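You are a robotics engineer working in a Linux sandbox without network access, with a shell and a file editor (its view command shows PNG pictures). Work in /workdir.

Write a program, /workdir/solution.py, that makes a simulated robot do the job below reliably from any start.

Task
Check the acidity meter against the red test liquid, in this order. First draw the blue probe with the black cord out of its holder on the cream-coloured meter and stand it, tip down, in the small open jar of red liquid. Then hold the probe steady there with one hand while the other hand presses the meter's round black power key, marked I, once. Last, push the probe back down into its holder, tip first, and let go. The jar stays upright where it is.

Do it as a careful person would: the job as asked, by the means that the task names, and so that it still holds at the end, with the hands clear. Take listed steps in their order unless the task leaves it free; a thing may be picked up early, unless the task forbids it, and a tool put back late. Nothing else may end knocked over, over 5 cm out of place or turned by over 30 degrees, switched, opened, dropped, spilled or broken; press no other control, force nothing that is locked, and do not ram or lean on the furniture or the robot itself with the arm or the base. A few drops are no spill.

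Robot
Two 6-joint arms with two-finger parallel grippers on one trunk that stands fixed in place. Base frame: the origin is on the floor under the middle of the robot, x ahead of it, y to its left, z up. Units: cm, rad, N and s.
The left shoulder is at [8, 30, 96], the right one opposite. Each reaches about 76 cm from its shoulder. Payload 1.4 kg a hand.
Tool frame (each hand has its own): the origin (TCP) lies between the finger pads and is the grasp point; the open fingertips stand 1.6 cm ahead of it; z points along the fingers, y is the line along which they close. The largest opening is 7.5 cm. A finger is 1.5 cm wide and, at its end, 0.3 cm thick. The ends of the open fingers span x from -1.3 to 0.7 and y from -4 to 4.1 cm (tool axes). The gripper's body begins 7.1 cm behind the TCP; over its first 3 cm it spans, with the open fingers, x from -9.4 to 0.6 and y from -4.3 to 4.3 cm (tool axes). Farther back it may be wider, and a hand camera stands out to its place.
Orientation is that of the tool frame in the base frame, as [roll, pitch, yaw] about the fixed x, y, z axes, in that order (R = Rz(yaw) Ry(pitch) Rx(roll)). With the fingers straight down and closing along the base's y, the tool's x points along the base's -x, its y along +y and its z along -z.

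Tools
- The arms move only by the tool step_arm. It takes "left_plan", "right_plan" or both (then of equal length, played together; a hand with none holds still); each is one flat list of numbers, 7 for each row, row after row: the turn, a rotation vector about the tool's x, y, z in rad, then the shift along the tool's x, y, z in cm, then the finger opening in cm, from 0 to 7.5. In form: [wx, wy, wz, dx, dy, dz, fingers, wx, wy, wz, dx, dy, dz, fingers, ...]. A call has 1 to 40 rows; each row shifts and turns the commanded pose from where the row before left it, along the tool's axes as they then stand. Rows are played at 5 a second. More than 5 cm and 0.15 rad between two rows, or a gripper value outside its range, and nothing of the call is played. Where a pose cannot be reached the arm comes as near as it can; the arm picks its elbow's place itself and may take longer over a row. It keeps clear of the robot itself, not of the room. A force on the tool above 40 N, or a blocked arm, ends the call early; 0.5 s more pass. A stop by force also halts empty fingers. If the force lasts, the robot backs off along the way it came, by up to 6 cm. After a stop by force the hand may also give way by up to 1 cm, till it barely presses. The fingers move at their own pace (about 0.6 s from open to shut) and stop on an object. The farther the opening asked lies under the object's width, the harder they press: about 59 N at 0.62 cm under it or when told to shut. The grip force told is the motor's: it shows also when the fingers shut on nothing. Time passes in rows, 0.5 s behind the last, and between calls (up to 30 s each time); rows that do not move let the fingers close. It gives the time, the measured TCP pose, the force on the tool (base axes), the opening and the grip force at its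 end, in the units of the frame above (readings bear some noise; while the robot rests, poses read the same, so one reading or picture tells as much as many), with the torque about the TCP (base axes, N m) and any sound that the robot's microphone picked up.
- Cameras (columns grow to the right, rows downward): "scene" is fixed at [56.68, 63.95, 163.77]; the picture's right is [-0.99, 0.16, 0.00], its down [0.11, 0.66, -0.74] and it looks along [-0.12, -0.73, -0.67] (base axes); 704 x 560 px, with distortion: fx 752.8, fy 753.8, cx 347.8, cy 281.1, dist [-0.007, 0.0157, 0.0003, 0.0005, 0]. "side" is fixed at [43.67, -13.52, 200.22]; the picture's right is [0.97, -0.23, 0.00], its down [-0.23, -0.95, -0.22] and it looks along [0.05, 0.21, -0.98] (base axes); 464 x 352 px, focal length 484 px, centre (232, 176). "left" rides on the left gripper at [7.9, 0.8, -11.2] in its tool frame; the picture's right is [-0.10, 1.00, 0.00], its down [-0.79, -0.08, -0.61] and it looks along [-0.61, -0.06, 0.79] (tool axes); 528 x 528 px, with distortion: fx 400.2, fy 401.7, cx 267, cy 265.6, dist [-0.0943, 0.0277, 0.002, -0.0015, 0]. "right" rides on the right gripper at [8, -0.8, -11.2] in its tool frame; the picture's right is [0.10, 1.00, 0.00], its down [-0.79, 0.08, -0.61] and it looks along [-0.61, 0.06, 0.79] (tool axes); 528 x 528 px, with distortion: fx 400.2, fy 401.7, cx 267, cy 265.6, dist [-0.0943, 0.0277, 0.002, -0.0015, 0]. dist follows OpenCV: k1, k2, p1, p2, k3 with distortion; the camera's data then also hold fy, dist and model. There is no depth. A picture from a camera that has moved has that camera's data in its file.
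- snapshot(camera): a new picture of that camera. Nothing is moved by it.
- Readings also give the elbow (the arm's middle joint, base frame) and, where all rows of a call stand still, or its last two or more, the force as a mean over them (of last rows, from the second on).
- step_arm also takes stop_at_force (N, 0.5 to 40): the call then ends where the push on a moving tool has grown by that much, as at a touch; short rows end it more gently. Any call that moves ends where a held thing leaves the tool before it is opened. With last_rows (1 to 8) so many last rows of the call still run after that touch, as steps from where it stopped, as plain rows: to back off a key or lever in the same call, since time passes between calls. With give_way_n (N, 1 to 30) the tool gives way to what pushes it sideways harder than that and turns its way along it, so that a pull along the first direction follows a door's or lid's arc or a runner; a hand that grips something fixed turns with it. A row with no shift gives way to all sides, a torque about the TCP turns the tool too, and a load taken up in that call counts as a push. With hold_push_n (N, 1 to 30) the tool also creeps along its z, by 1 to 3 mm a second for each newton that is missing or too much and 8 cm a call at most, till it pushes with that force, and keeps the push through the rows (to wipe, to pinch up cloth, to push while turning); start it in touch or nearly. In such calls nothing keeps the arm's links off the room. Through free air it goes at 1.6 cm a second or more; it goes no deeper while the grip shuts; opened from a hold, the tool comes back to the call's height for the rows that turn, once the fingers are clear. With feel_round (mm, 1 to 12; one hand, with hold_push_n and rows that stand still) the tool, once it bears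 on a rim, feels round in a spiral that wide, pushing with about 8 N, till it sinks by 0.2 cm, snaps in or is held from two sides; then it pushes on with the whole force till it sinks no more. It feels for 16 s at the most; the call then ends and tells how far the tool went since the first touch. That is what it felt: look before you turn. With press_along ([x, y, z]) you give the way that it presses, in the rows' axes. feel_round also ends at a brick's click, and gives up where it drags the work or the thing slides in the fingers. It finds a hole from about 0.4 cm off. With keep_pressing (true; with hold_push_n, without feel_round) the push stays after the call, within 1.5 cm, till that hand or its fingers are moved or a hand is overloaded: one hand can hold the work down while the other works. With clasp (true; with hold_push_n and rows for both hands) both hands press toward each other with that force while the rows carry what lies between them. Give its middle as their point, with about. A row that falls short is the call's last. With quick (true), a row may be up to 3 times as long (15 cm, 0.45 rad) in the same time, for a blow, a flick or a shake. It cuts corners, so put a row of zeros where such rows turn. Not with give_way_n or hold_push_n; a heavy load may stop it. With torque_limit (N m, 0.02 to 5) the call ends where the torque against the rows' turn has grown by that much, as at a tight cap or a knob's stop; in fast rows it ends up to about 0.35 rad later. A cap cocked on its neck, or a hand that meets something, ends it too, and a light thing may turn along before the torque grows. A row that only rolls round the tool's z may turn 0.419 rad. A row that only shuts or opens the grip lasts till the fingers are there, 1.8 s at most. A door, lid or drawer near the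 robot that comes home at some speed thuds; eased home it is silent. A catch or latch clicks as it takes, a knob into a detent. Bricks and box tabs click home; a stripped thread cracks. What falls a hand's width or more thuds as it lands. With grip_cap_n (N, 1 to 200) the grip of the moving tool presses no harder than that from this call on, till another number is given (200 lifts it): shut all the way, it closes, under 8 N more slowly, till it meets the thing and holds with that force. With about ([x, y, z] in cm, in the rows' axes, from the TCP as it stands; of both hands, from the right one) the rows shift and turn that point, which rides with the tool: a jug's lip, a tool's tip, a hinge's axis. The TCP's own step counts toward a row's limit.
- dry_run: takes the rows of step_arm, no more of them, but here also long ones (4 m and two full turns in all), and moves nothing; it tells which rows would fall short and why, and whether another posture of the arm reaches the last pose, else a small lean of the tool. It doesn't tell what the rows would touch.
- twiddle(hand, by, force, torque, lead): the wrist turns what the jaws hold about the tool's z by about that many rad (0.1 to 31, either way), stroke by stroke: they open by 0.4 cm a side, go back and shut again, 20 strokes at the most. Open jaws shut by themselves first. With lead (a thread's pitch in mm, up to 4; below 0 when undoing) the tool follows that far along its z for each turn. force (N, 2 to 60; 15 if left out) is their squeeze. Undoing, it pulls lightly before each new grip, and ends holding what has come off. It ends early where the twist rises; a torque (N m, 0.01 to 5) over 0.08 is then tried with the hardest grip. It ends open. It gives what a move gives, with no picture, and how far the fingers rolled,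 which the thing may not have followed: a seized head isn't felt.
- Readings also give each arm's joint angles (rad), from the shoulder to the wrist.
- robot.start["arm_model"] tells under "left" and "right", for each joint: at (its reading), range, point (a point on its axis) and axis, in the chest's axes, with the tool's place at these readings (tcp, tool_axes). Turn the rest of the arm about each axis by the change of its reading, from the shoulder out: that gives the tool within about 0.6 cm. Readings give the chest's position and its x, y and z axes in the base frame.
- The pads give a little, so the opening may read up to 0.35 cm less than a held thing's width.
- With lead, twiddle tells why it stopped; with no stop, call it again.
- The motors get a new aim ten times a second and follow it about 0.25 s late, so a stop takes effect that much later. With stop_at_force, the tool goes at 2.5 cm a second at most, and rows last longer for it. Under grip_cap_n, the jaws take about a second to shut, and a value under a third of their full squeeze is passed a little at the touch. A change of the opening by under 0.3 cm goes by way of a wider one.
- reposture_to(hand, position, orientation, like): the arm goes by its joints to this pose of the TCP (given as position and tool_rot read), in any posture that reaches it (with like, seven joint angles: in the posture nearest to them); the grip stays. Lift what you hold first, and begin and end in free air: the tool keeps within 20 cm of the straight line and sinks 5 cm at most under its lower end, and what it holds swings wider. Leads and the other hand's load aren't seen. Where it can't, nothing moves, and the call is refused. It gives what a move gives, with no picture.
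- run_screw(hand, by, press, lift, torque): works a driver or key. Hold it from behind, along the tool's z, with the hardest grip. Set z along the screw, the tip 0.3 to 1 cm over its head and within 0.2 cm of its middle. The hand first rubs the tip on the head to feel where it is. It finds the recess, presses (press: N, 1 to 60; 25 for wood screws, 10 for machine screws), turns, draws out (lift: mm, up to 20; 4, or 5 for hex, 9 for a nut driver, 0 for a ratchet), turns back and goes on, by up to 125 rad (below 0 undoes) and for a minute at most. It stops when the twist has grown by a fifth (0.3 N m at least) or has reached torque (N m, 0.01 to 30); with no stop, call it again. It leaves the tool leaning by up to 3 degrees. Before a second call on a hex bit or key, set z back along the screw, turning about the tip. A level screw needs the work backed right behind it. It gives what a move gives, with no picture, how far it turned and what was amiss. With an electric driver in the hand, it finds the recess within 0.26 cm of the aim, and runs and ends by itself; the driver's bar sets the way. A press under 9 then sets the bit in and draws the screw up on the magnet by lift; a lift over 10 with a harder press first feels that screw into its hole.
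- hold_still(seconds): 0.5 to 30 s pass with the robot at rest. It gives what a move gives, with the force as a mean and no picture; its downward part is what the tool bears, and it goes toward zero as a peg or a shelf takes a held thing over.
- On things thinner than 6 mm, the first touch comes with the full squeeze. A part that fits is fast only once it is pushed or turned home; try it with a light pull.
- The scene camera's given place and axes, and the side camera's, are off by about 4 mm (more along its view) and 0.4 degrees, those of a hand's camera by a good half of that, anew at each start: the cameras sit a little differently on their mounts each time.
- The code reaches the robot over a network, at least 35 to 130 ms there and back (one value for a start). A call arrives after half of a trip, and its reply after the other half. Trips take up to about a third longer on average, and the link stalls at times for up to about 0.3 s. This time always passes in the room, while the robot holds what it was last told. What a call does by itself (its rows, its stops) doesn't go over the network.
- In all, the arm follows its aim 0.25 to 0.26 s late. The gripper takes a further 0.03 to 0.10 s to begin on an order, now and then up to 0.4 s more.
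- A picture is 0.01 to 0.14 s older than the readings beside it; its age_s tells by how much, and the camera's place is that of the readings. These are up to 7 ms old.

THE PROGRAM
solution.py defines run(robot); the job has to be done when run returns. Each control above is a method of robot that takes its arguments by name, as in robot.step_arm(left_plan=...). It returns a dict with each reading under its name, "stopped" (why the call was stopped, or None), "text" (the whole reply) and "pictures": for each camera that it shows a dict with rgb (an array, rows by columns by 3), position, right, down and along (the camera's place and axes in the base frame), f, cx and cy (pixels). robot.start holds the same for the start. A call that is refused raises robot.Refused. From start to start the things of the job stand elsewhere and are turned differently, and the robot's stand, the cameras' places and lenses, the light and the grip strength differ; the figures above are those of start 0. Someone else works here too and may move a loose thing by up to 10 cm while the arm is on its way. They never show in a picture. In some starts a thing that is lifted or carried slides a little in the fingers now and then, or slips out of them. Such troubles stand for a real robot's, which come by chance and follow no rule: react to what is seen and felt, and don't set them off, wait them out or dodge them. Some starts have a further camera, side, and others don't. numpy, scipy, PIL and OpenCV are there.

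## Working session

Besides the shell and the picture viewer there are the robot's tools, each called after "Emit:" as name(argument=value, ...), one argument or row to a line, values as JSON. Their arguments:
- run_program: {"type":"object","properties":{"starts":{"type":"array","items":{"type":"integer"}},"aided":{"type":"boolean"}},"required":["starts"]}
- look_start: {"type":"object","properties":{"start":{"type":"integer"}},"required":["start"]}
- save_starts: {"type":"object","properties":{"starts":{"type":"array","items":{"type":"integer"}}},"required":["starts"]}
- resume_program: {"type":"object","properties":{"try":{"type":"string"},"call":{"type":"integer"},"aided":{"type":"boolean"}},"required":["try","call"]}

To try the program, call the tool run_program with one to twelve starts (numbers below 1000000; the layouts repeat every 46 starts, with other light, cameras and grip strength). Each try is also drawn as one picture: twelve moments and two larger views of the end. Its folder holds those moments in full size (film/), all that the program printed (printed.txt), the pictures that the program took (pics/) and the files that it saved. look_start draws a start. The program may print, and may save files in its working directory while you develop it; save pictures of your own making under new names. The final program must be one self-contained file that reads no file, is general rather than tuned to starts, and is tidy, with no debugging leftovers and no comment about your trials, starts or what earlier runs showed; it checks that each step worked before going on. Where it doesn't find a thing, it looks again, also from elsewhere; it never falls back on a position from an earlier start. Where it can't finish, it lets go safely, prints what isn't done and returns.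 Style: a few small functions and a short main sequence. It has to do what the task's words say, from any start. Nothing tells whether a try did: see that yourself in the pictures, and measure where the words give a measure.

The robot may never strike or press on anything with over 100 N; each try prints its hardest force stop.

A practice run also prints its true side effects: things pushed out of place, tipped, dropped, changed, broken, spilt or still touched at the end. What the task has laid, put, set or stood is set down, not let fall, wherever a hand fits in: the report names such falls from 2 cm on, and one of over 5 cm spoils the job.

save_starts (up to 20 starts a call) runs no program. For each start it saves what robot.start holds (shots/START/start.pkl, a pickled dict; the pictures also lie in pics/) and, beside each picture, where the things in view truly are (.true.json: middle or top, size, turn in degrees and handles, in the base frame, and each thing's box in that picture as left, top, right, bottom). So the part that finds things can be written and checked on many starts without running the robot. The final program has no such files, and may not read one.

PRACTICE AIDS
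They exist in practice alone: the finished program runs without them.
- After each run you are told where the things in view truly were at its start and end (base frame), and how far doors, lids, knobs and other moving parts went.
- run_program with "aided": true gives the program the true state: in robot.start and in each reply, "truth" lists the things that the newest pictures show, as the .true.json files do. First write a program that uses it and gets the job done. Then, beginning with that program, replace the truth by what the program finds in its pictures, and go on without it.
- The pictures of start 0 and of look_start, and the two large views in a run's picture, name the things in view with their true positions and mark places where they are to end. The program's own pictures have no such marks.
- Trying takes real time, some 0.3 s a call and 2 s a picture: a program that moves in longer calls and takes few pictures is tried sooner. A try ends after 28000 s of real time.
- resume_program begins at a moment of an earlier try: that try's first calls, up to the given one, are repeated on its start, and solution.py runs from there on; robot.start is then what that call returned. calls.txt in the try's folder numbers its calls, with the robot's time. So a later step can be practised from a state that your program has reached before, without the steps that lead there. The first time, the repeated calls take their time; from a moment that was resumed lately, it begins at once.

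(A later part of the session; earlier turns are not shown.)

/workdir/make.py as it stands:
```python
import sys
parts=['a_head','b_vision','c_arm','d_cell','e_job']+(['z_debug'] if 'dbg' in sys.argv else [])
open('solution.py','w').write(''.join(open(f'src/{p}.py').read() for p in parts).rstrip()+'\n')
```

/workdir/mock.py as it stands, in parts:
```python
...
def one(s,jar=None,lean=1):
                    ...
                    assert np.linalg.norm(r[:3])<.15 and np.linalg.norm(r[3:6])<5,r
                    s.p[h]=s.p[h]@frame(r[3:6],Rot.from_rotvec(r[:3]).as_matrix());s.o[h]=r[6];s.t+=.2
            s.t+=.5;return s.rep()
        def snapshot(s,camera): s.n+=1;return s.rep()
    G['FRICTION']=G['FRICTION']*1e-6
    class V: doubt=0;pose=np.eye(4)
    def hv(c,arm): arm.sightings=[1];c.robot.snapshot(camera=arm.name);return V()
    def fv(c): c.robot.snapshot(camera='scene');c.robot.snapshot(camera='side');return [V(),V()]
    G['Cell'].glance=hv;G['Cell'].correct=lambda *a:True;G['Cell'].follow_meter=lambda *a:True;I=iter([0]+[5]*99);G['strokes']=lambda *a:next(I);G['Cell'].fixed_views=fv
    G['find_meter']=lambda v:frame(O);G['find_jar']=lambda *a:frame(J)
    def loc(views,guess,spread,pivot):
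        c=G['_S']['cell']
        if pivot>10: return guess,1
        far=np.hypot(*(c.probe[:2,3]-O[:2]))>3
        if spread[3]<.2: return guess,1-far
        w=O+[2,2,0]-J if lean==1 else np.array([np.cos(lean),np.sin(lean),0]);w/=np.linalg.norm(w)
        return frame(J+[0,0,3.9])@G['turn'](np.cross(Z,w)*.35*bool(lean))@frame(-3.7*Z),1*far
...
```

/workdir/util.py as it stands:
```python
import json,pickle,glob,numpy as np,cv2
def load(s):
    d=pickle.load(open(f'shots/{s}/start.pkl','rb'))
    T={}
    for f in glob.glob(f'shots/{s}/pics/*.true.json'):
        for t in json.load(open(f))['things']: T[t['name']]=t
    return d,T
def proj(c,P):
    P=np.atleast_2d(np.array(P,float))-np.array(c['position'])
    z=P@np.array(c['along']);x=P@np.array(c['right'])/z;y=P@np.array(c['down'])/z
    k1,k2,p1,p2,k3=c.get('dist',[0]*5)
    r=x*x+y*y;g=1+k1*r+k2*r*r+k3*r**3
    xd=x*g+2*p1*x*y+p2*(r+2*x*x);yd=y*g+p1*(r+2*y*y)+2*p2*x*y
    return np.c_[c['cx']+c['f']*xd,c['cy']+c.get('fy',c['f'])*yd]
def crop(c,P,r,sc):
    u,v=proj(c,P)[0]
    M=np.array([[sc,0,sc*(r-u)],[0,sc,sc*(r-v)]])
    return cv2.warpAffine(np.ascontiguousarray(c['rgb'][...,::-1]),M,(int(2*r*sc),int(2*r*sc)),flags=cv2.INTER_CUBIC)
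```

```bash
cd /workdir && cat src/e_job.py src/z_debug.py
```

```text
# ---------------------------------------------------------------- planning

DEPTHS = np.array([-1.3, 0.3, 1.8, 3.5, 5.3])  # of the tip under the holder's rim, on its way in
LEANS = np.array([0.25, 0.25, 0.22, 0.1, 0.05])  # that the holder's play allows at these depths
HOME = HOLDER_RIM - HOLDER_FLOOR
# Where the tip is aimed at the holder's mouth, try by try: a little short, as it swings outward on its way down.
AIMS = [(-0.22, 0), (-0.45, 0), (-0.25, 0.25), (-0.25, -0.25), (-0.22, 0), (0, 0)]
TIPS = np.array([(0.75, 1.25, 1.7), (0.75, -1.25, 1.7)])  # corners of the finger that presses and the one that rests
ANY_GRIP = (0.15, 0, 0.3)  # a grip's style: its pitch, its depth, and by how much the pitch may differ


def grip(spin, pitch, depth):
    """The tool's pose on the probe's cap, in the probe's frame; depth: the cap's place along the fingers."""
    height, back = (frame(np.multiply.outer(length, Z)) for length in (GRIP + 0.4 * depth, -depth))
    return about(Z, spin) @ height @ pitched(pitch) @ back


def backed(rise, lengths):
    """Shifts of the tool backward and, by the angles `rise`, upward."""
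    way = np.outer(np.cos(rise), Z) + np.outer(abs(np.sin(rise)), X)
    return frame(-way[:, None] * np.array(lengths)[:, None])


def holder_path(cell, arm, spin, lean):
    """Probe poses down the holder. It leans towards the arm, which gains reach."""
    inside, tilt = np.maximum(DEPTHS, 0) / 2, np.minimum(abs(lean[:, None]), LEANS)
    return (frame(cell.meter[:3, 3] + np.outer(HOLDER_RIM - inside, Z)) @ about(Z, arm.heading(cell.meter[:3, 3]))
            @ about(Y, -tilt) @ about(Z, spin[:, None]) @ frame(np.outer(inside - DEPTHS, Z)))


def choose_carrier(cell):
    """The hand that takes the probe out and back, and its grip. The left is best: the key is on the right."""
    options = []
    for arm in (cell.left, cell.right):
        def poses(x):
            hold = grip(0, 0.2 + x[:, 2], x[:, 3])[:, None]
            path, upright = (holder_path(cell, arm, x[:, 0], lean) @ hold for lean in (x[:, 1], 0 * x[:, 1]))
            home = frame((DEPTHS[-1] - HOME) * Z) @ upright[:, -1:]
            return np.concatenate([path, home @ backed(x[:, 4], (0, 3.5, 7))], 1)
        with suppress(Trouble):
            _, x, cost = cell.choose(arm, poses, [0.6, 0.2, 0.45, 1.1, 1.2], lambda x: 30 * x[:, 3] ** 2)
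            options.append((cost + 10 * (arm is cell.right) - 60 * (arm is cell.carrier), arm, (0.2 + x[2], x[3], 0)))
    if not options:
        raise Trouble('the holder is out of reach')
    return min(options, key=lambda option: option[0])[1:]


def way_into_holder(cell, arm, spin=0.0, freedom=0.6):
    """Tool poses that bring the held probe from over the holder nearly down to its floor."""
    def poses(x):
        path = holder_path(cell, arm, spin + x[:, 0], x[:, 1]) @ np.linalg.inv(arm.held)
        return np.concatenate([path, path[:, -1:] @ backed(x[:, 2], (3.5, 7))], 1)

    def wish(x):  # a stretched arm is unsteady, so it is to have reach to spare while the tip seeks the mouth
        return 20 * np.maximum(0, 1.5 - arm.joints(poses(x)[:, 0])[1]) ** 2
    return cell.choose(arm, poses, [freedom, 0.25, 1.2], wish, anyway=not freedom)[0][:-2]


def way_into_jar(cell, arm):
    """Tool poses that bring the held probe from over the jar down to its floor."""
    def poses(x):
        stand = (frame(cell.jar[:3, 3] + 3.5 * Z) @ about(Z, arm.heading(cell.jar[:3, 3]) + x[:, 0])
                 @ about(Y, x[:, 1]) @ frame(-3.5 * Z) @ np.linalg.inv(arm.held))
        return frame(np.outer((JAR_RIM + 1.3, 5, JAR_FLOOR + 0.5), Z)) @ stand[:, None]
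    return cell.choose(arm, poses, [1.0, 0.18])[0]


def way_to_probe(cell, arm, style):
    """Tool poses from before the standing probe to its cap, and the probe's pose in the hand there."""
    axis, (pitch, depth, freedom) = cell.probe[:3, 2], style
    probe = frame(cell.probe[:3, 3]) @ turn(unit(np.cross(Z, axis)) * np.arccos(axis[2].clip(-1, 1)))

    def poses(x):
        on = probe @ grip(arm.heading(probe[:3, 3]) + x[:, 0], pitch + x[:, 1], depth)
        return on[:, None] @ backed(x[:, 2], (6, 3, 0))
    way, x, _ = cell.choose(arm, poses, [1.0, freedom, 1.2])
    return way, np.linalg.inv(grip(0, pitch + x[1], depth))


def on_key(cell, arm):
    """The tool's pose with one fingertip on the case and the other raised a little over the power key."""
    face = cell.meter @ FACE

    def poses(x):
        hand = about(Z, arm.heading(face[:3, 3]) + x[:, 0]) @ pitched(0.46 + x[:, 1])
        nx, ny, _ = (face[:3, 2] @ hand[:, :3, :3]).T
        spot = frame(apply(face, np.outer(x[:, 2], X) - 0.15 * Z))
        flat = spot @ hand @ about(Z, np.arctan(ny / nx)) @ frame(-TIPS[0])
        rolled = flat @ frame(TIPS[1]) @ about(Z, 0.16 / np.hypot(nx, ny)) @ frame(-TIPS[1])
        return frame(0.7 * Z) @ rolled[:, None]

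    def wish(x):  # the key's middle, and a hand steep enough to keep its camera off the bench
        return 150 * x[:, 2] ** 2 + 1e4 * np.minimum(x[:, 1], 0) ** 2
    return frame(-0.7 * Z) @ cell.choose(arm, poses, [0.6, 0.3, 0.4], wish)[0][0]


# ---------------------------------------------------------------- where the probe is

def in_holder(cell, probe, deeper=-0.5):
    """Whether the probe passes through the holder's mouth, its tip deeper than so far under the rim."""
    tip, axis = probe[:3, 3] - apply(cell.meter, HOLDER_RIM * Z), probe[:3, 2]
    return axis[2] > 0.8 and -tip[2] > deeper and np.hypot(*(tip - axis * min(tip[2], 0) / axis[2])[:2]) < 1.1


def is_home(cell):
    return in_holder(cell, cell.probe, HOME - 0.4)


def in_jar(cell, probe, deeper=-1.0):
    tip = probe[:3, 3] - apply(cell.jar, JAR_RIM * Z)
    return probe[2, 2] > 0.8 and -tip[2] > deeper and np.hypot(*tip[:2]) < 2.3


def at_probe(cell, arm):
    """Whether a hand's fingers are round the standing probe."""
    return cell.probe is not None and np.linalg.norm(apply(cell.probe, GRIP * Z) - arm.tool()[:3, 3]) < 4.5


def sights(cell, place):
    """Points for a camera to keep in view while the probe is at this place."""
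    mast = np.array([(x, -x, z) for z in (0, 5, 10, 15) for x in (1, -1)]) + np.r_[place[:2], BENCH]
    if np.hypot(*(place - cell.meter[:3, 3])[:2]) > 3:
        return mast
    return np.vstack([apply(cell.meter, CASE), mast * (1, 1, 8 / 15) + (8 + 7 / 15 * BENCH) * Z])


def see_held(cell, arm, free=True):
    """The pose of the held probe. This tells how it lies in the hand or, unless it hangs free, how far it has slid."""
    pose, shown = see_probe(cell.look(arm, cell.other(arm)), arm.probe(), [1.2, 0.8, 2.5, 0.15, 0.35, 0], GRIP)
    if not shown:
        raise Trouble('the probe is not to be seen in the hand')
    arm.held = np.linalg.inv(arm.tool()) @ pose if free else arm.held @ frame(offset(arm.probe(), pose)[2] * Z)
    return pose


def find_probe(cell, views):
    """Note the pose of the probe while no hand holds it."""
    fits = [see_probe(views, cell.meter @ frame(HOLDER_FLOOR * Z), [0.8, 0.8, 0.5, 0.1, 0.1, 0], 3.5),
            see_probe(views, cell.jar @ frame(JAR_FLOOR * Z), [1.2, 1.2, 0.4, 0.45, 0.45, 0], 3.5)]
    pose, shown = max(fits, key=lambda fit: fit[1])
    if not shown:
        raise Trouble('the probe is not to be seen')
    cell.probe = pose


# ---------------------------------------------------------------- handling the probe

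def approach(cell, arm, style):
    """Bring the open fingers round the standing probe's cap; gives the probe's pose in the hand."""
    for _ in range(4):
        start = way_to_probe(cell, arm, style)[0][0]
        cell.go(arm, start)
        views = cell.look(arm, cell.other(arm))
        views[0].doubt = 0.03
        find_probe(cell, views)
        way, held = way_to_probe(cell, arm, style)
        if np.linalg.norm(way[0, :3, 3] - start[:3, 3]) < 2:
            break
    arm.follow(arm.joints(way[1:])[0], 1.2)
    arm.level(0 * Z, way[-1, 2, 3])
    return held


def take(cell, arm, style):
    """Grasp the standing probe while the other hand watches. A narrow grip at the fingers' ends is made anew."""
    helper = cell.other(arm)
    cell.watch(helper, sights(cell, cell.probe[:3, 3]), 0.35 * arm.side)
    find_probe(cell, cell.look(helper))
    arm.fingers(AJAR)
    for deeper in (0, 0.45, 0.45, 0.9):
        held = approach(cell, arm, np.subtract(style, (0, deeper, 0)))
        arm.fingers(0)
        arm.held, cell.probe = held, None
        if (1.37 if style[1] - deeper > 0.25 else 1.15) < arm.gap < 1.8:
            return
        let_go(cell, arm)
    raise Trouble('the fingers miss the probe')


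def let_go(cell, arm):
    """Open the fingers, draw them back and see how the probe has come to rest."""
    if arm.held is not None:
        cell.probe, arm.held = arm.probe(), None
    arm.fingers(AJAR)
    way = cell.choose(arm, lambda x: arm.tool() @ backed(x[:, 0], (3.5, 7)), [1.2], anyway=True)[0]
    arm.follow(arm.joints(way)[0], 1.2)
    with suppress(Trouble):
        find_probe(cell, cell.look(arm, cell.other(arm)))


def slide(cell, arm, stages):
    """Move the held probe along the holder, through these of its DEPTHS, without turning it."""
    probe = arm.probe()
    spin = np.arctan2(probe[1, 0], probe[0, 0]) - arm.heading(cell.meter[:3, 3])
    arm.follow(arm.joints(way_into_holder(cell, arm, spin, 0)[stages])[0], 0.9)


def lift_out(cell, arm):
    """Draw the held probe up out of the holder or the jar, till its tip is seen to be clear."""
    probe, rim = arm.probe(), BENCH + HOLDER_RIM
    if in_holder(cell, probe):
        slide(cell, arm, np.flatnonzero(DEPTHS < max(0, rim - probe[2, 3] - 1.5))[::-1])
    else:
        arm.glide(frame((rim + 1.3 - probe[2, 3]) * Z) @ arm.tool())
    for _ in range(4):
        arm.level(arm.held[:3, 3], rim + 2.4, 0.6)
        if see_held(cell, arm)[2, 3] > rim + 1.2:
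            return
    raise Trouble('the probe does not come clear')


def carry(cell, arm, way, place, aside=0.0):
    """Carry the probe over the place that a way leads into, and set the other hand to watch it there."""
    if arm.probe()[2, 3] < BENCH + HOLDER_RIM + 0.5:
        lift_out(cell, arm)
    cell.rest(cell.other(arm))
    cell.travel(arm, arm.above(way(cell, arm)[0], 2.5))
    cell.watch(cell.other(arm), sights(cell, place), aside)


def line_up(cell, arm, way, mouth, within):
    """Bring the probe's tip right over a mouth(), in the pose that the way into it begins with."""
    for _ in range(9):
        probe = see_held(cell, arm)
        tip, start = probe[:3, 3] - mouth(), way(cell, arm)[0]
        off, tilt = np.hypot(*tip[:2]), np.linalg.norm(probe[:3, 2] - (start @ arm.held)[:3, 2])
        if off < within and tilt < 0.08 and 0.2 < tip[2] < 2.2:
            return arm.centre(arm.held[:3, 3], mouth(), within / 1.7)
        if off > 2.5:
            carry(cell, arm, way, mouth())
            continue
        if off > 1.0 or tilt > 0.08:
            arm.glide(frame(1.2 * Z) @ start)
        elif tip[2] > 2.2:
            arm.centre(arm.held[:3, 3], mouth(), within)
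        arm.level(arm.held[:3, 3], mouth()[2] + 1.2, 0.5)
        arm.centre(arm.held[:3, 3], mouth(), within / 2.5)
    if off > 2 * within:
        raise Trouble('the probe does not come into line')


def settle_in_jar(cell, arm, way):
    arm.follow(arm.joints(way)[0], 0.9)
    arm.level(arm.held[:3, 3], BENCH + JAR_FLOOR - 0.2, 0.2, falling=True)
    if not in_jar(cell, see_held(cell, arm, False), JAR_RIM - 1.6):
        raise Trouble('the probe does not stand in the jar')


def stand_in_jar(cell, arm):
    """Carry the probe over the jar and lower it to the jar's floor."""
    for aside in (0, -0.5, 0.5):
        carry(cell, arm, way_into_jar, cell.jar[:3, 3], aside)
        line_up(cell, arm, way_into_jar, lambda: apply(cell.jar, JAR_RIM * Z), 0.7)
        if cell.jar_seen:
            return settle_in_jar(cell, arm, way_into_jar(cell, arm))
    raise Trouble('the jar is not to be seen')


def hold_in_jar(cell, arm, style):
    """Take the probe that stands in the jar, and set it upright in the jar's middle."""
    take(cell, arm, style)
    down = way_into_jar(cell, arm)[-1]
    arm.glide(frame(0.8 * Z) @ down, 0.7)
    settle_in_jar(cell, arm, down[None])


def enter_holder(cell, arm, aim):
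    """Lower the probe's tip into the holder's mouth; tells whether it went in, and else lifts it again."""
    def mouth():
        place = cell.meter[:3, 3]
        return place + apply(about(Z, arm.heading(place)), (*aim, HOLDER_RIM))
    line_up(cell, arm, way_into_holder, mouth, 0.2)
    if not cell.meter_seen:
        cell.watch(cell.other(arm), sights(cell, mouth()), RANDOM.uniform(-0.5, 0.5))
        return False
    arm.level(arm.held[:3, 3], mouth()[2] - 1.7)
    if in_holder(cell, see_held(cell, arm, False), 0.8):
        return True
    arm.level(arm.held[:3, 3], mouth()[2] + 1.2)
    return False


def stand_in_holder(cell, arm):
    """Carry the probe to its holder and push it down in."""
    carry(cell, arm, way_into_holder, cell.meter[:3, 3])
    if not any(enter_holder(cell, arm, aim) for aim in AIMS):
        raise Trouble('the probe does not go into its holder')
    slide(cell, arm, DEPTHS > 2)
    for short in (0.4, 0.7, 0.9):
        arm.level(arm.held[:3, 3], BENCH + HOLDER_FLOOR - 0.05, 0.15, falling=True)
        if in_holder(cell, see_held(cell, arm, False), HOME - short):
            return
        arm.centre(arm.held[:3, 3], cell.meter[:3, 3], 0.2)
    raise Trouble('the probe does not go home')


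def fetch(cell):
    """Take the probe with the hand that suits the holder best, and draw it out of the holder or the jar."""
    cell.carrier, cell.style = choose_carrier(cell)
    (hold_in_jar if in_jar(cell, cell.probe) else take)(cell, cell.carrier, cell.style)
    lift_out(cell, cell.carrier)


# ---------------------------------------------------------------- the key

def hover(cell, arm):
    """Bring the hand over the power key, where its camera sees the display; tells whether that is on."""
    for _ in range(4):
        key = apply(cell.meter, FACE[:3, 3])
        cell.travel(arm, arm.above(on_key(cell, arm), 6))
        view = cell.look(arm)[0]
        if cell.meter_seen and np.linalg.norm(apply(cell.meter, FACE[:3, 3]) - key) < 0.4:
            return is_on(view, cell.meter)
    raise Trouble('the power key is not to be seen')


def press(cell, arm):
    """Rest one finger on the case to steady the hand, and roll the other onto the key till the display answers."""
    def tips(tool):  # the height of the pressing finger, and where the resting one is
        return apply(np.linalg.inv(cell.meter @ FACE) @ tool, TIPS).reshape(-1, 6)[:, [2, 4, 5]]

    def roll(down, rows=1):
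        return 'click' in arm.steer([3, 4, 5], tips, [-down, 0, 0], rows)
    pose = on_key(cell, arm)
    rest = apply(pose, TIPS[1])
    arm.follow([arm.above(pose, 1.2)], 1.2)
    arm.centre(TIPS[1], rest)
    arm.lower(apply(arm.tool(), TIPS[1])[2] - rest[2] + 1.8)
    since_click = int(roll(tips(arm.tool())[0] @ (1, 0, -1) - 0.22, 4))
    for _ in range(25):
        if since_click > 2 or is_on(cell.glance(arm), cell.meter) != cell.was_on:
            break
        since_click += roll(0.015) or since_click > 0
    roll(-0.35)
    arm.lower(-5)


def press_key(cell, arm):
    """Press the power key once, and leave the meter time for its reading."""
    arm.fingers(2.2)
    for _ in range(4):
        on = hover(cell, arm)
        cell.was_on = on if cell.was_on is None else cell.was_on
        if on != cell.was_on:
            return cell.robot.hold_still(seconds=6)
        press(cell, arm)
    raise Trouble('the power key does not answer')


# ---------------------------------------------------------------- the job

def survey(cell):
    """Find the meter, the jar and the probe, and calibrate both arms on the meter."""
    cell.meter = cell.seek(find_meter)
    cell.probe = cell.meter @ frame(HOLDER_FLOOR * Z)
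    cell.jar = cell.seek(lambda views: find_jar(views, cell.meter @ frame(-22 * X), 32))
    cell.withdraw()
    for arm in (cell.left, cell.right):
        for aside in (-0.3, 0.3):
            cell.watch(arm, apply(cell.meter, np.vstack([CASE, DISPLAY])), aside)
            cell.look(arm)
        cell.rest(arm)
        if not arm.sightings:
            raise Trouble(f'the {arm.name} camera does not find the meter')


def measure(cell):
    """Stand the probe in the red liquid, and hold it there with the left hand while the right presses the key."""
    if not in_jar(cell, cell.probe):
        fetch(cell)
        stand_in_jar(cell, cell.carrier)
        if cell.carrier is cell.right or not COLLAR < np.linalg.inv(cell.left.held)[2, 3] < GRIP + 0.8:
            let_go(cell, cell.carrier)
    if cell.left.held is None:
        hold_in_jar(cell, cell.left, cell.style if cell.carrier is cell.left else ANY_GRIP)
    press_key(cell, cell.right)


def put_back(cell):
    """Push the probe back into its holder."""
    if cell.left.held is not None:
        cell.watch(cell.right, sights(cell, cell.jar[:3, 3]))
        (lift_out if cell.carrier is cell.left else let_go)(cell, cell.left)
    if cell.probe is not None and not is_home(cell):
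        fetch(cell)
    if cell.probe is None:
        stand_in_holder(cell, cell.carrier)
        let_go(cell, cell.carrier)
    clear_hands(cell)
    if not is_home(cell):
        raise Trouble('the probe has not stayed in its holder')


def clear_hands(cell):
    """Let go of the probe where it stands safely, draw both arms back and see where the probe is."""
    for arm in (cell.left, cell.right):
        if arm.held is not None:
            arm.fingers(0)
            for stand in (stand_in_jar, stand_in_holder):
                if arm.gap > 0.7 and not (in_jar(cell, arm.probe(), 0) or in_holder(cell, arm.probe(), 0.5)):
                    with suppress(Trouble):
                        stand(cell, arm)
            if arm.gap > 0.7 and arm.probe()[2, 3] > BENCH + 1.4:
                arm.level(arm.held[:3, 3], BENCH + JAR_FLOOR)
        if arm.held is not None or at_probe(cell, arm):
            let_go(cell, arm)
    for arm in (cell.carrier or cell.left, cell.left, cell.right):
        cell.rest(arm)
    if cell.jar is not None:
        cell.seek(lambda views: find_probe(cell, views))


def attempt(cell, step, what):
    """Try a step up to three times, with cleared hands after each failure; tells whether it worked."""
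    for _ in range(3):
        try:
            step(cell)
            return True
        except Exception as trouble:
            why = trouble
        with suppress(Exception):
            clear_hands(cell)
    print(f'Not done: {what} ({why}).')
    return False


def run(robot):
    cell = Cell(robot)
    if attempt(cell, survey, 'the whole job'):
        attempt(cell, measure, 'the reading in the red liquid')
        attempt(cell, put_back, 'putting the probe back')

# ================================================================ practice logging
import pickle, time, traceback, functools
NOSIDE = 2
np.set_printoptions(precision=2, suppress=True, linewidth=200)
_log = open('log.txt', 'w'); _S = dict(depth=0, truth={}, O=None, cell=None, t=0, n=0, fits=[])
def LOG(*a): print(f"{_S['n']:3d} {_S['t']:5.0f}", '  ' * _S['depth'], *a, file=_log, flush=True)
class Proxy:
    def __init__(s, r):
        s.r = r; s.start = dict(r.start); s.note(r.start)
        if round(100 * r.start['left_position'][0]) % NOSIDE == 0: s.start['pictures'] = {k: v for k, v in r.start['pictures'].items() if k != 'side'}; print('no side')
    def note(s, rep):
        _S['t'] = rep.get('time_s', _S['t'])
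        for t in rep.get('truth') or []:
            _S['truth'][t['name']] = t
            if _S['O'] is None and t['name'] == 'meter probe': _S['O'] = np.array(t['centre']) * (1, 1, 0) + (0, 0, 90)
        for l in rep.get('text', '').split('\n'):
            if any(w in l.lower() for w in ('sound', 'click', 'thud', 'beep', 'reach', 'stop', 'left the', 'slip', 'clear of')) and 'so far' not in l: LOG('TEXT', l[:300])
    def __getattr__(s, k):
        if k == 'Refused': return s.r.Refused
        def f(*a, **kw):
            _S['n'] += 1; rep = getattr(s.r, k)(*a, **kw); s.note(rep)
            if k == 'snapshot':
                _S['k'] = _S.get('k', -1) + 1; rep['pictures'][kw['camera']]['tag'] = _S['k']
            for h in ('left', 'right'):
                if rep.get(h + '_joint angles', [1] * 7)[3] < 0.3: LOG('ELBOW', h, rep[h + '_joint angles'][3])
            return rep
        return f
def _rel(p): return p - _S['m0'] if 'm0' in _S else p
def _true(n):
    t = _S['truth'].get(n)
    return '' if t is None or _S['O'] is None else f"TRUE {np.array(t['centre']) - _S['O']} tilt {t.get('tilt')}"
def _wrap(owner, name, after=None, show=True):
    f = owner[name] if isinstance(owner, dict) else getattr(owner, name)
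    @functools.wraps(f)
    def g(*a, **kw):
        if show: LOG(name, *[x.name for x in a if isinstance(x, Arm)])
        _S['depth'] += show
        try: r = f(*a, **kw)
        except Exception as e:
            if not getattr(e, 'told', 0):
                if not isinstance(e, Trouble): LOG('CRASH', traceback.format_exc()); print('CRASH', repr(e)[:100])
                LOG('TROUBLE', name, e, _S.get('jshare') if name == 'find_jar' else ''); e.told = 1
            raise
        finally: _S['depth'] -= show
        if after: after(r, *a, **kw)
        return r
    owner.__setitem__(name, g) if isinstance(owner, dict) else setattr(owner, name, g)
def _located(r, views, shape, *a, **kw):
    if shape is PROBE and 'm0' in _S and r[1].max() > 0.12: LOG('probe', _rel(apply(r[0], 7.5 * Z)), 'tip', _rel(r[0][:3, 3]), 'tilt', round(np.degrees(np.arccos(min(1, r[0][2, 2]))), 1), r[1], _true('meter probe'))
    if shape is FINGERS: LOG('fingers', r[1])
    _S['share'] = r[1]
    if shape is JAR: _S['jshare'] = r[1]
def _yp(t): return np.degrees(Rotation.from_matrix(t[:3, :3]).as_euler('ZYZ')).round() - (0, 90, 0)
def _cal(r, arm, cam, marks):
    LOG('calib', arm.name, _S['share'], 'before', _S['pre'], np.degrees(arm.bias[:6]).round(1), arm.bias[6:])
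_c0 = Arm.calibrate
def _c1(arm, cam, marks):
    _S['pre'] = apply(arm.tool() @ arm.mount @ np.linalg.inv(cam), marks.mean(0)) - marks.mean(0); _c0(arm, cam, marks)
Arm.calibrate = _c1
def _state(arm): return (_rel(arm.tool()[:3, 3] if arm.held is None else apply(arm.tool(), arm.held[:3, 3])), _yp(arm.tool()), 'el', round(arm.exact[2], 2), 'lag', np.degrees(arm.aim - arm.q).round(1), 'gap', arm.gap)
def _played(r, arm, path, *a, **kw): LOG('  follow', arm.name[0], *_state(arm), 'err', (arm.tool() - arm.tool(path[-1]))[:3, 3])
def _steered(r, arm, joints, *a, **kw): LOG('   steer', arm.name[0], joints, *_state(arm))
def _fm(r, c, views, reach):
    if views and (reach > 1 or not r): LOG('meter?', reach, r, _S['share'])
    d = c.meter[:3, 3] - _S.setdefault('m0', c.meter[:3, 3].copy())
    if np.linalg.norm(d - _S.get('md', 0)) > 0.08: LOG('METER', d, round(float(np.degrees(np.arctan2(c.meter[1, 0], c.meter[0, 0]))), 1)); _S['md'] = d
_G = globals()
_v0 = View.__init__
def _v1(v, picture, doubt): _v0(v, picture, doubt); v.tag = picture.get('tag')
View.__init__ = _v1
_sp0 = see_probe
def see_probe(views, guess, spread, pivot):
    _S['fits'].append(dict(n=_S['n'], views=[{k: x for k, x in vars(v).items() if k != 'tones'} for v in views], guess=guess, spread=spread, pivot=pivot, truth=_S['truth'].get('meter probe'), O=_S['O'], m0=_S.get('m0'), meter=_S['cell'].meter, jar=_S['cell'].jar))
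    pickle.dump(_S['fits'], open('fits.pkl', 'wb'))
    return _sp0(views, guess, spread, pivot)
for _n in ('survey choose_carrier take let_go lift_out stand_in_jar stand_in_holder settle_in_jar hold_in_jar press_key put_back line_up carry enter_holder press hover pick_up clear_hands fetch measure').split():
    if _n in _G: _wrap(_G, _n)
_wrap(_G, 'see_held', lambda r, c, arm, *a: LOG('held', (np.linalg.inv(r) @ arm.tool())[:3, 3], 'pitch', round(np.degrees(np.arcsin(-(np.linalg.inv(r) @ arm.tool())[2, 2]))), 'gap', arm.gap), False)
_wrap(_G, 'is_on', lambda r, *a: LOG('ink', int(r), 'key', round(100 * _S['truth'].get('meter power key', {}).get('now', 0))), False)
_wrap(_G, 'refine', _located, False)
_wrap(_G, 'find_jar', lambda r, *a: LOG('jar', None if r is None else _rel(r[:3, 3])[:2], _S.get('jshare'), _true('red buffer jar')), False)
_wrap(Cell, '__init__', lambda r, c, *a: _S.update(cell=c), False)
_wrap(Cell, 'choose', lambda r, c, arm, *a, **k: LOG('  choose', arm.name[0], r[1], 'cost', round(r[2], 1), 'gap', c.clearance(arm, arm.joints(r[0])[0], False).min().round(1), 'spare', arm.joints(r[0])[1].min().round(1)), False)
_wrap(Cell, 'watch'); _wrap(Arm, 'calibrate', _cal, False); _wrap(Arm, 'follow', _played, False); _wrap(Arm, 'steer', _steered, False); _wrap(Cell, 'follow_meter', _fm, False)
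_wrap(Arm, 'fingers', lambda r, arm, o: LOG('  gap', arm.name[0], arm.gap), False)
_wrap(_G, 'clear_hands', lambda r, *a: print('cleared', _S['n'], end=' '), False)
_run = run
def run(robot):
    try: _run(Proxy(robot))
    except Exception as e:
        LOG(traceback.format_exc()); print('EXC', repr(e)[:200])
```

```bash
cd /workdir && export OMP_NUM_THREADS=1 OPENBLAS_NUM_THREADS=1 && sed -i "s/I=iter(\[0\]+\[5\]\*99);G\['strokes'\]=lambda \*a:next(I)/I=iter([False]+[True]*99);G['is_on']=lambda *a:next(I)/" mock.py && grep -c "is_on" mock.py && time python mock.py 4 3 7 30 && cat sm.sh
```

```text
1
no side
cleared 185 4 [73.5 -7.4] [60.6 -1.9] swap t 298 pics 102 cpu 11 gap 0.7 cost 24.5 []
cleared 189 3 [78.5 -2.4] [44.4  5.5] swap t 313 pics 102 cpu 12 gap 0.5 cost 141.5 []
cleared 132 30 [ 68.5 -12.4] [49.5  4.2]      t 201 pics 72 cpu 8 gap 0.7 cost 24.3 []
cleared 188 7 [78.5 -2.4] [49.3  6.2] swap t 307 pics 102 cpu 11 gap 0.4 cost 153.8 []
#!/bin/bash
# one-line summary per run
for r in runs/$1_*; do echo -n "${r:5}: "; awk '/ (take|let_go|enter_holder|carry|press|clear_hands) /||/clear_hands$/{printf "%s%s@%s ", substr($3,1,3), substr($4,1,1), $1} /TROUBLE/ && !/find_jar/ && !/choose the/{printf "\n   !! %s\n", substr($0,1,140)} /ELBOW/{e++} /METER/{m=$4$5$6$7$8} END{print "elbow",e+0, "meter", m}' $r/log.txt; done
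real	0m22.128s
user	0m40.466s
sys	0m1.323s
```

```bash
cd /workdir && cp -r src bak/src11 && python make.py dbg
```

```text
(no output)
```

Emit:
run_program(
  starts=[1015,1017,1019,1039,1042,1023,1025,1027,1028,1030,1032,1034],
)

```text
start 1015: the program ran to its end; ended at 403 s after 229 calls; force stops 0; side effects: none; picture: runs/034_start1015/film.png
truly, at the start (base frame, cm): meter probe middle [78.5, -2.4, 98.5], turned -90.0 degrees; red buffer jar middle [44.4, 5.5, 93.7], turned -151.0 degrees; meter power key middle [74.5, -7.5, 93.4], slid to -0.0 (shut 0.0, open 0.2); probe holder top [78.5, -2.4, 90.9], turned -90.0 degrees; red screw cap middle [52.0, 19.0, 90.7], turned -90.0 degrees; yellow buffer jar middle [57.0, 40.0, 93.7], turned -90.0 degrees; yellow screw cap middle [57.0, 40.0, 97.1], turned -90.0 degrees; sample jar middle [55.0, 50.0, 93.7], turned -90.0 degrees; white screw cap middle [55.0, 50.0, 97.1], turned -90.0 degrees; tube clamp lever middle [47.4, -58.5, 101.0], turned to -0.0 degrees (shut 0.0, open 70.0); current knob middle [69.1, -33.0, 93.6], turned to 0.0 degrees (shut 0.0, open 270.0); thumb nut middle [69.5, 30.0, 93.3], turned -90.0 degrees; output key middle [70.0, -27.4, 93.6], slid to -0.0 (shut 0.0, open 0.2); thumb nut middle [69.5, 22.0, 93.3], turned -90.0 degrees; supply power switch middle [69.8, -23.8, 93.5], turned to -12.0 degrees (shut -12.0, open 12.0); counter zero key middle [70.0, -34.2, 98.3], slid to -0.0 (shut 0.0, open 0.2)
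truly, at the end (base frame, cm): meter probe middle [78.4, -2.3, 98.5], turned -102.0 degrees; red buffer jar middle [44.4, 5.5, 93.7], turned -151.0 degrees; meter power key middle [74.5, -7.6, 93.4], slid to -0.0 (shut 0.0, open 0.2); probe holder top [78.2, -2.3, 90.9], turned -87.0 degrees; tube clamp lever middle [47.4, -58.5, 101.0], turned to -0.0 degrees (shut 0.0, open 70.0); pump direction switch middle [51.3, -59.5, 103.9], turned to 0.0 degrees (shut -25.0, open 25.0); pump inlet tube middle [46.5, -57.2, 93.3]; tube connector middle [44.7, -57.9, 90.7], turned -52.0 degrees; white screw cap middle [55.0, 50.0, 97.1], turned -90.0 degrees; yellow screw cap middle [57.0, 40.0, 97.1], turned -90.0 degrees; pump track shoe middle [48.4, -64.5, 99.5], slid to -0.0 (shut 0.0, open 0.6); sample jar middle [55.0, 50.0, 93.7], turned -90.0 degrees; green crocodile clip middle [53.8, -65.4, 118.7], turned -90.0 degrees; yellow buffer jar middle [57.0, 40.0, 93.7], turned -90.0 degrees; pump rotor middle [48.7, -64.4, 96.2], turned to 0.0 degrees (shut 0.0, open 360.0); flow cell middle [50.1, -69.7, 114.3], turned -90.0 degrees
truly, parts that move: meter power key slides from 0 (shut) to 2 (open) mm: -0 at the start, -0 to 0.6 on the way, -0 at the end; tube clamp lever turns from 0 (shut) to 70 (open) degrees: -0 at the start, -0 to -0 on the way, -0 at the end; current knob turns from 0 (shut) to 270 (open) degrees: 0 at the start, 0 to 0 on the way, 0 at the end; output key slides from 0 (shut) to 2 (open) mm: -0 at the start, -0 to -0 on the way, -0 at the end; supply power switch turns from -12 (shut) to 12 (open) degrees: -12 at the start, -12 to -12 on the way, -12 at the end; counter zero key slides from 0 (shut) to 2 (open) mm: -0 at the start, -0 to -0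 on the way, -0 at the end; pump speed knob turns from 0 (shut) to 270 (open) degrees: 135 at the start, 135 to 135 on the way, 135 at the end; calibration key slides from 0 (shut) to 2 (open) mm: -0 at the start, -0 to -0 on the way, -0 at the end
cleared 229

start 1017: the program ran to its end; ended at 408 s after 195 calls; force stops 0; side effects: none; picture: runs/034_start1017/film.png
truly, at the start (base frame, cm): meter probe middle [78.5, -2.4, 98.5], turned -90.0 degrees; red buffer jar middle [45.4, -2.0, 93.7], turned 90.0 degrees; meter power key middle [74.5, -7.5, 93.4], slid to -0.0 (shut 0.0, open 0.2); probe holder top [78.5, -2.4, 90.9], turned -90.0 degrees; red screw cap middle [52.0, 19.0, 90.7], turned -90.0 degrees; yellow buffer jar middle [57.0, 40.0, 93.7], turned -90.0 degrees; yellow screw cap middle [57.0, 40.0, 97.1], turned -90.0 degrees; sample jar middle [55.0, 50.0, 93.7], turned -90.0 degrees; white screw cap middle [55.0, 50.0, 97.1], turned -90.0 degrees; tube clamp lever middle [47.4, -58.5, 101.0], turned to -0.0 degrees (shut 0.0, open 70.0); current knob middle [69.1, -33.0, 93.6], turned to 0.0 degrees (shut 0.0, open 270.0); thumb nut middle [69.5, 30.0, 93.3], turned -90.0 degrees; thumb nut middle [69.5, 22.0, 93.3], turned -90.0 degrees; supply power switch middle [69.8, -23.8, 93.5], turned to -12.0 degrees (shut -12.0, open 12.0); green test lead middle [63.6, -46.7, 109.5]; peristaltic pump middle [56.4, -62.0, 98.2], turned -73.0 degrees
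truly, at the end (base frame, cm): meter probe middle [78.4, -2.5, 98.5], turned -127.0 degrees; red buffer jar middle [45.7, -2.5, 93.7], turned 99.0 degrees; meter power key middle [74.5, -7.5, 93.4], slid to -0.0 (shut 0.0, open 0.2); probe holder top [78.3, -2.3, 90.9], turned -88.0 degrees; tube clamp lever middle [47.4, -58.5, 101.0], turned to -0.0 degrees (shut 0.0, open 70.0); pump direction switch middle [51.3, -59.5, 103.9], turned to 0.0 degrees (shut -25.0, open 25.0); pump inlet tube middle [46.5, -57.2, 93.3]; tube connector middle [44.7, -57.9, 90.7], turned -52.0 degrees; white screw cap middle [55.0, 50.0, 97.1], turned -90.0 degrees; pump track shoe middle [48.4, -64.5, 99.5], slid to -0.0 (shut 0.0, open 0.6); yellow screw cap middle [57.0, 40.0, 97.1], turned -90.0 degrees; green crocodile clip middle [53.8, -65.4, 118.7], turned -90.0 degrees; pump rotor middle [48.7, -64.4, 96.2], turned to 0.0 degrees (shut 0.0, open 360.0); sample jar middle [55.0, 50.0, 93.7], turned -90.0 degrees; flow cell middle [50.1, -69.7, 114.3], turned -90.0 degrees; yellow buffer jar middle [57.0, 40.0, 93.7], turned -90.0 degrees
truly, parts that move: meter power key slides from 0 (shut) to 2 (open) mm: -0 at the start, -0 to 0.6 on the way, -0 at the end; tube clamp lever turns from 0 (shut) to 70 (open) degrees: -0 at the start, -0 to -0 on the way, -0 at the end; current knob turns from 0 (shut) to 270 (open) degrees: 0 at the start, 0 to 0 on the way, 0 at the end; supply power switch turns from -12 (shut) to 12 (open) degrees: -12 at the start, -12 to -12 on the way, -12 at the end; calibration key slides from 0 (shut) to 2 (open) mm: -0 at the start, -0 to -0 on the way, -0 at the end; dial turns from 0 (shut) to 355 (open) degrees: 0 at the start, 0 to 0 on the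 way, 0 at the end; output key slides from 0 (shut) to 2 (open) mm: -0 at the start, -0 to -0 on the way, -0 at the end; counter zero key slides from 0 (shut) to 2 (open) mm: -0 at the start, -0 to -0 on the way, -0 at the end
no side
cleared 195

start 1019: the program ran to its end; ended at 400 s after 219 calls; force stops 0; side effects: none; picture: runs/034_start1019/film.png
truly, at the start (base frame, cm): meter probe middle [78.5, -2.4, 98.5], turned -90.0 degrees; red buffer jar middle [49.3, 6.2, 93.7], turned 41.0 degrees; meter power key middle [74.5, -7.5, 93.4], slid to -0.0 (shut 0.0, open 0.2); probe holder top [78.5, -2.4, 90.9], turned -90.0 degrees; red screw cap middle [52.0, 19.0, 90.7], turned -90.0 degrees; yellow buffer jar middle [57.0, 40.0, 93.7], turned -90.0 degrees; yellow screw cap middle [57.0, 40.0, 97.1], turned -90.0 degrees; sample jar middle [55.0, 50.0, 93.7], turned -90.0 degrees; white screw cap middle [55.0, 50.0, 97.1], turned -90.0 degrees; tube clamp lever middle [47.4, -58.5, 101.0], turned to -0.0 degrees (shut 0.0, open 70.0); current knob middle [69.1, -33.0, 93.6], turned to 0.0 degrees (shut 0.0, open 270.0); thumb nut middle [69.5, 30.0, 93.3], turned -90.0 degrees; output key middle [70.0, -27.4, 93.6], slid to -0.0 (shut 0.0, open 0.2); supply power switch middle [69.8, -23.8, 93.5], turned to -12.0 degrees (shut -12.0, open 12.0); thumb nut middle [69.5, 22.0, 93.3], turned -90.0 degrees; counter zero key middle [70.0, -34.2, 98.3], slid to -0.0 (shut 0.0, open 0.2)
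truly, at the end (base frame, cm): meter probe middle [78.4, -2.4, 98.5], turned -98.0 degrees; red buffer jar middle [49.4, 6.2, 93.7], turned 41.0 degrees; meter power key middle [74.5, -7.4, 93.4], slid to -0.0 (shut 0.0, open 0.2); probe holder top [78.5, -2.3, 90.9], turned -89.0 degrees; tube clamp lever middle [47.4, -58.5, 101.0], turned to -0.0 degrees (shut 0.0, open 70.0); pump inlet tube middle [46.5, -57.2, 93.3]; tube connector middle [44.7, -57.9, 90.7], turned -52.0 degrees; white screw cap middle [55.0, 50.0, 97.1], turned -90.0 degrees; pump track shoe middle [48.4, -64.5, 99.5], slid to -0.0 (shut 0.0, open 0.6); yellow screw cap middle [57.0, 40.0, 97.1], turned -90.0 degrees; pump rotor middle [48.7, -64.4, 96.2], turned to 0.0 degrees (shut 0.0, open 360.0); green crocodile clip middle [53.8, -65.4, 118.7], turned -90.0 degrees; sample jar middle [55.0, 50.0, 93.7], turned -90.0 degrees; yellow buffer jar middle [57.0, 40.0, 93.7], turned -90.0 degrees; flow cell middle [50.1, -69.7, 114.3], turned -90.0 degrees; green test lead middle [63.6, -46.7, 109.5]
truly, parts that move: meter power key slides from 0 (shut) to 2 (open) mm: -0 at the start, -0 to 0.7 on the way, -0 at the end; tube clamp lever turns from 0 (shut) to 70 (open) degrees: -0 at the start, -0 to -0 on the way, -0 at the end; current knob turns from 0 (shut) to 270 (open) degrees: 0 at the start, 0 to 0 on the way, 0 at the end; output key slides from 0 (shut) to 2 (open) mm: -0 at the start, -0 to -0 on the way, -0 at the end; supply power switch turns from -12 (shut) to 12 (open) degrees: -12 at the start, -12 to -12 on the way, -12 at the end; counter zero key slides from 0 (shut) to 2 (open) mm: -0 at the start, -0 to -0 on the way, -0 at the end; pump speed knob turns from 0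 (shut) to 270 (open) degrees: 135 at the start, 135 to 135 on the way, 135 at the end; calibration key slides from 0 (shut) to 2 (open) mm: -0 at the start, -0 to -0 on the way, -0 at the end
cleared 219

start 1039: the program ran to its end; ended at 464 s after 230 calls; force stops 0; side effects: none; picture: runs/034_start1039/film.png
truly, at the start (base frame, cm): meter probe middle [78.5, -2.4, 98.5], turned -90.0 degrees; red buffer jar middle [44.6, 12.9, 93.7], turned -92.0 degrees; meter power key middle [74.5, -7.5, 93.4], slid to -0.0 (shut 0.0, open 0.2); probe holder top [78.5, -2.4, 90.9], turned -90.0 degrees; red screw cap middle [52.0, 19.0, 90.7], turned -90.0 degrees; yellow buffer jar middle [57.0, 40.0, 93.7], turned -90.0 degrees; yellow screw cap middle [57.0, 40.0, 97.1], turned -90.0 degrees; sample jar middle [55.0, 50.0, 93.7], turned -90.0 degrees; white screw cap middle [55.0, 50.0, 97.1], turned -90.0 degrees; current knob middle [69.1, -33.0, 93.6], turned to 0.0 degrees (shut 0.0, open 270.0); thumb nut middle [69.5, 30.0, 93.3], turned -90.0 degrees; output key middle [70.0, -27.4, 93.6], slid to -0.0 (shut 0.0, open 0.2); thumb nut middle [69.5, 22.0, 93.3], turned -90.0 degrees; supply power switch middle [69.8, -23.8, 93.5], turned to -12.0 degrees (shut -12.0, open 12.0); counter zero key middle [70.0, -34.2, 98.3], slid to -0.0 (shut 0.0, open 0.2); green test lead middle [63.6, -46.7, 109.5]
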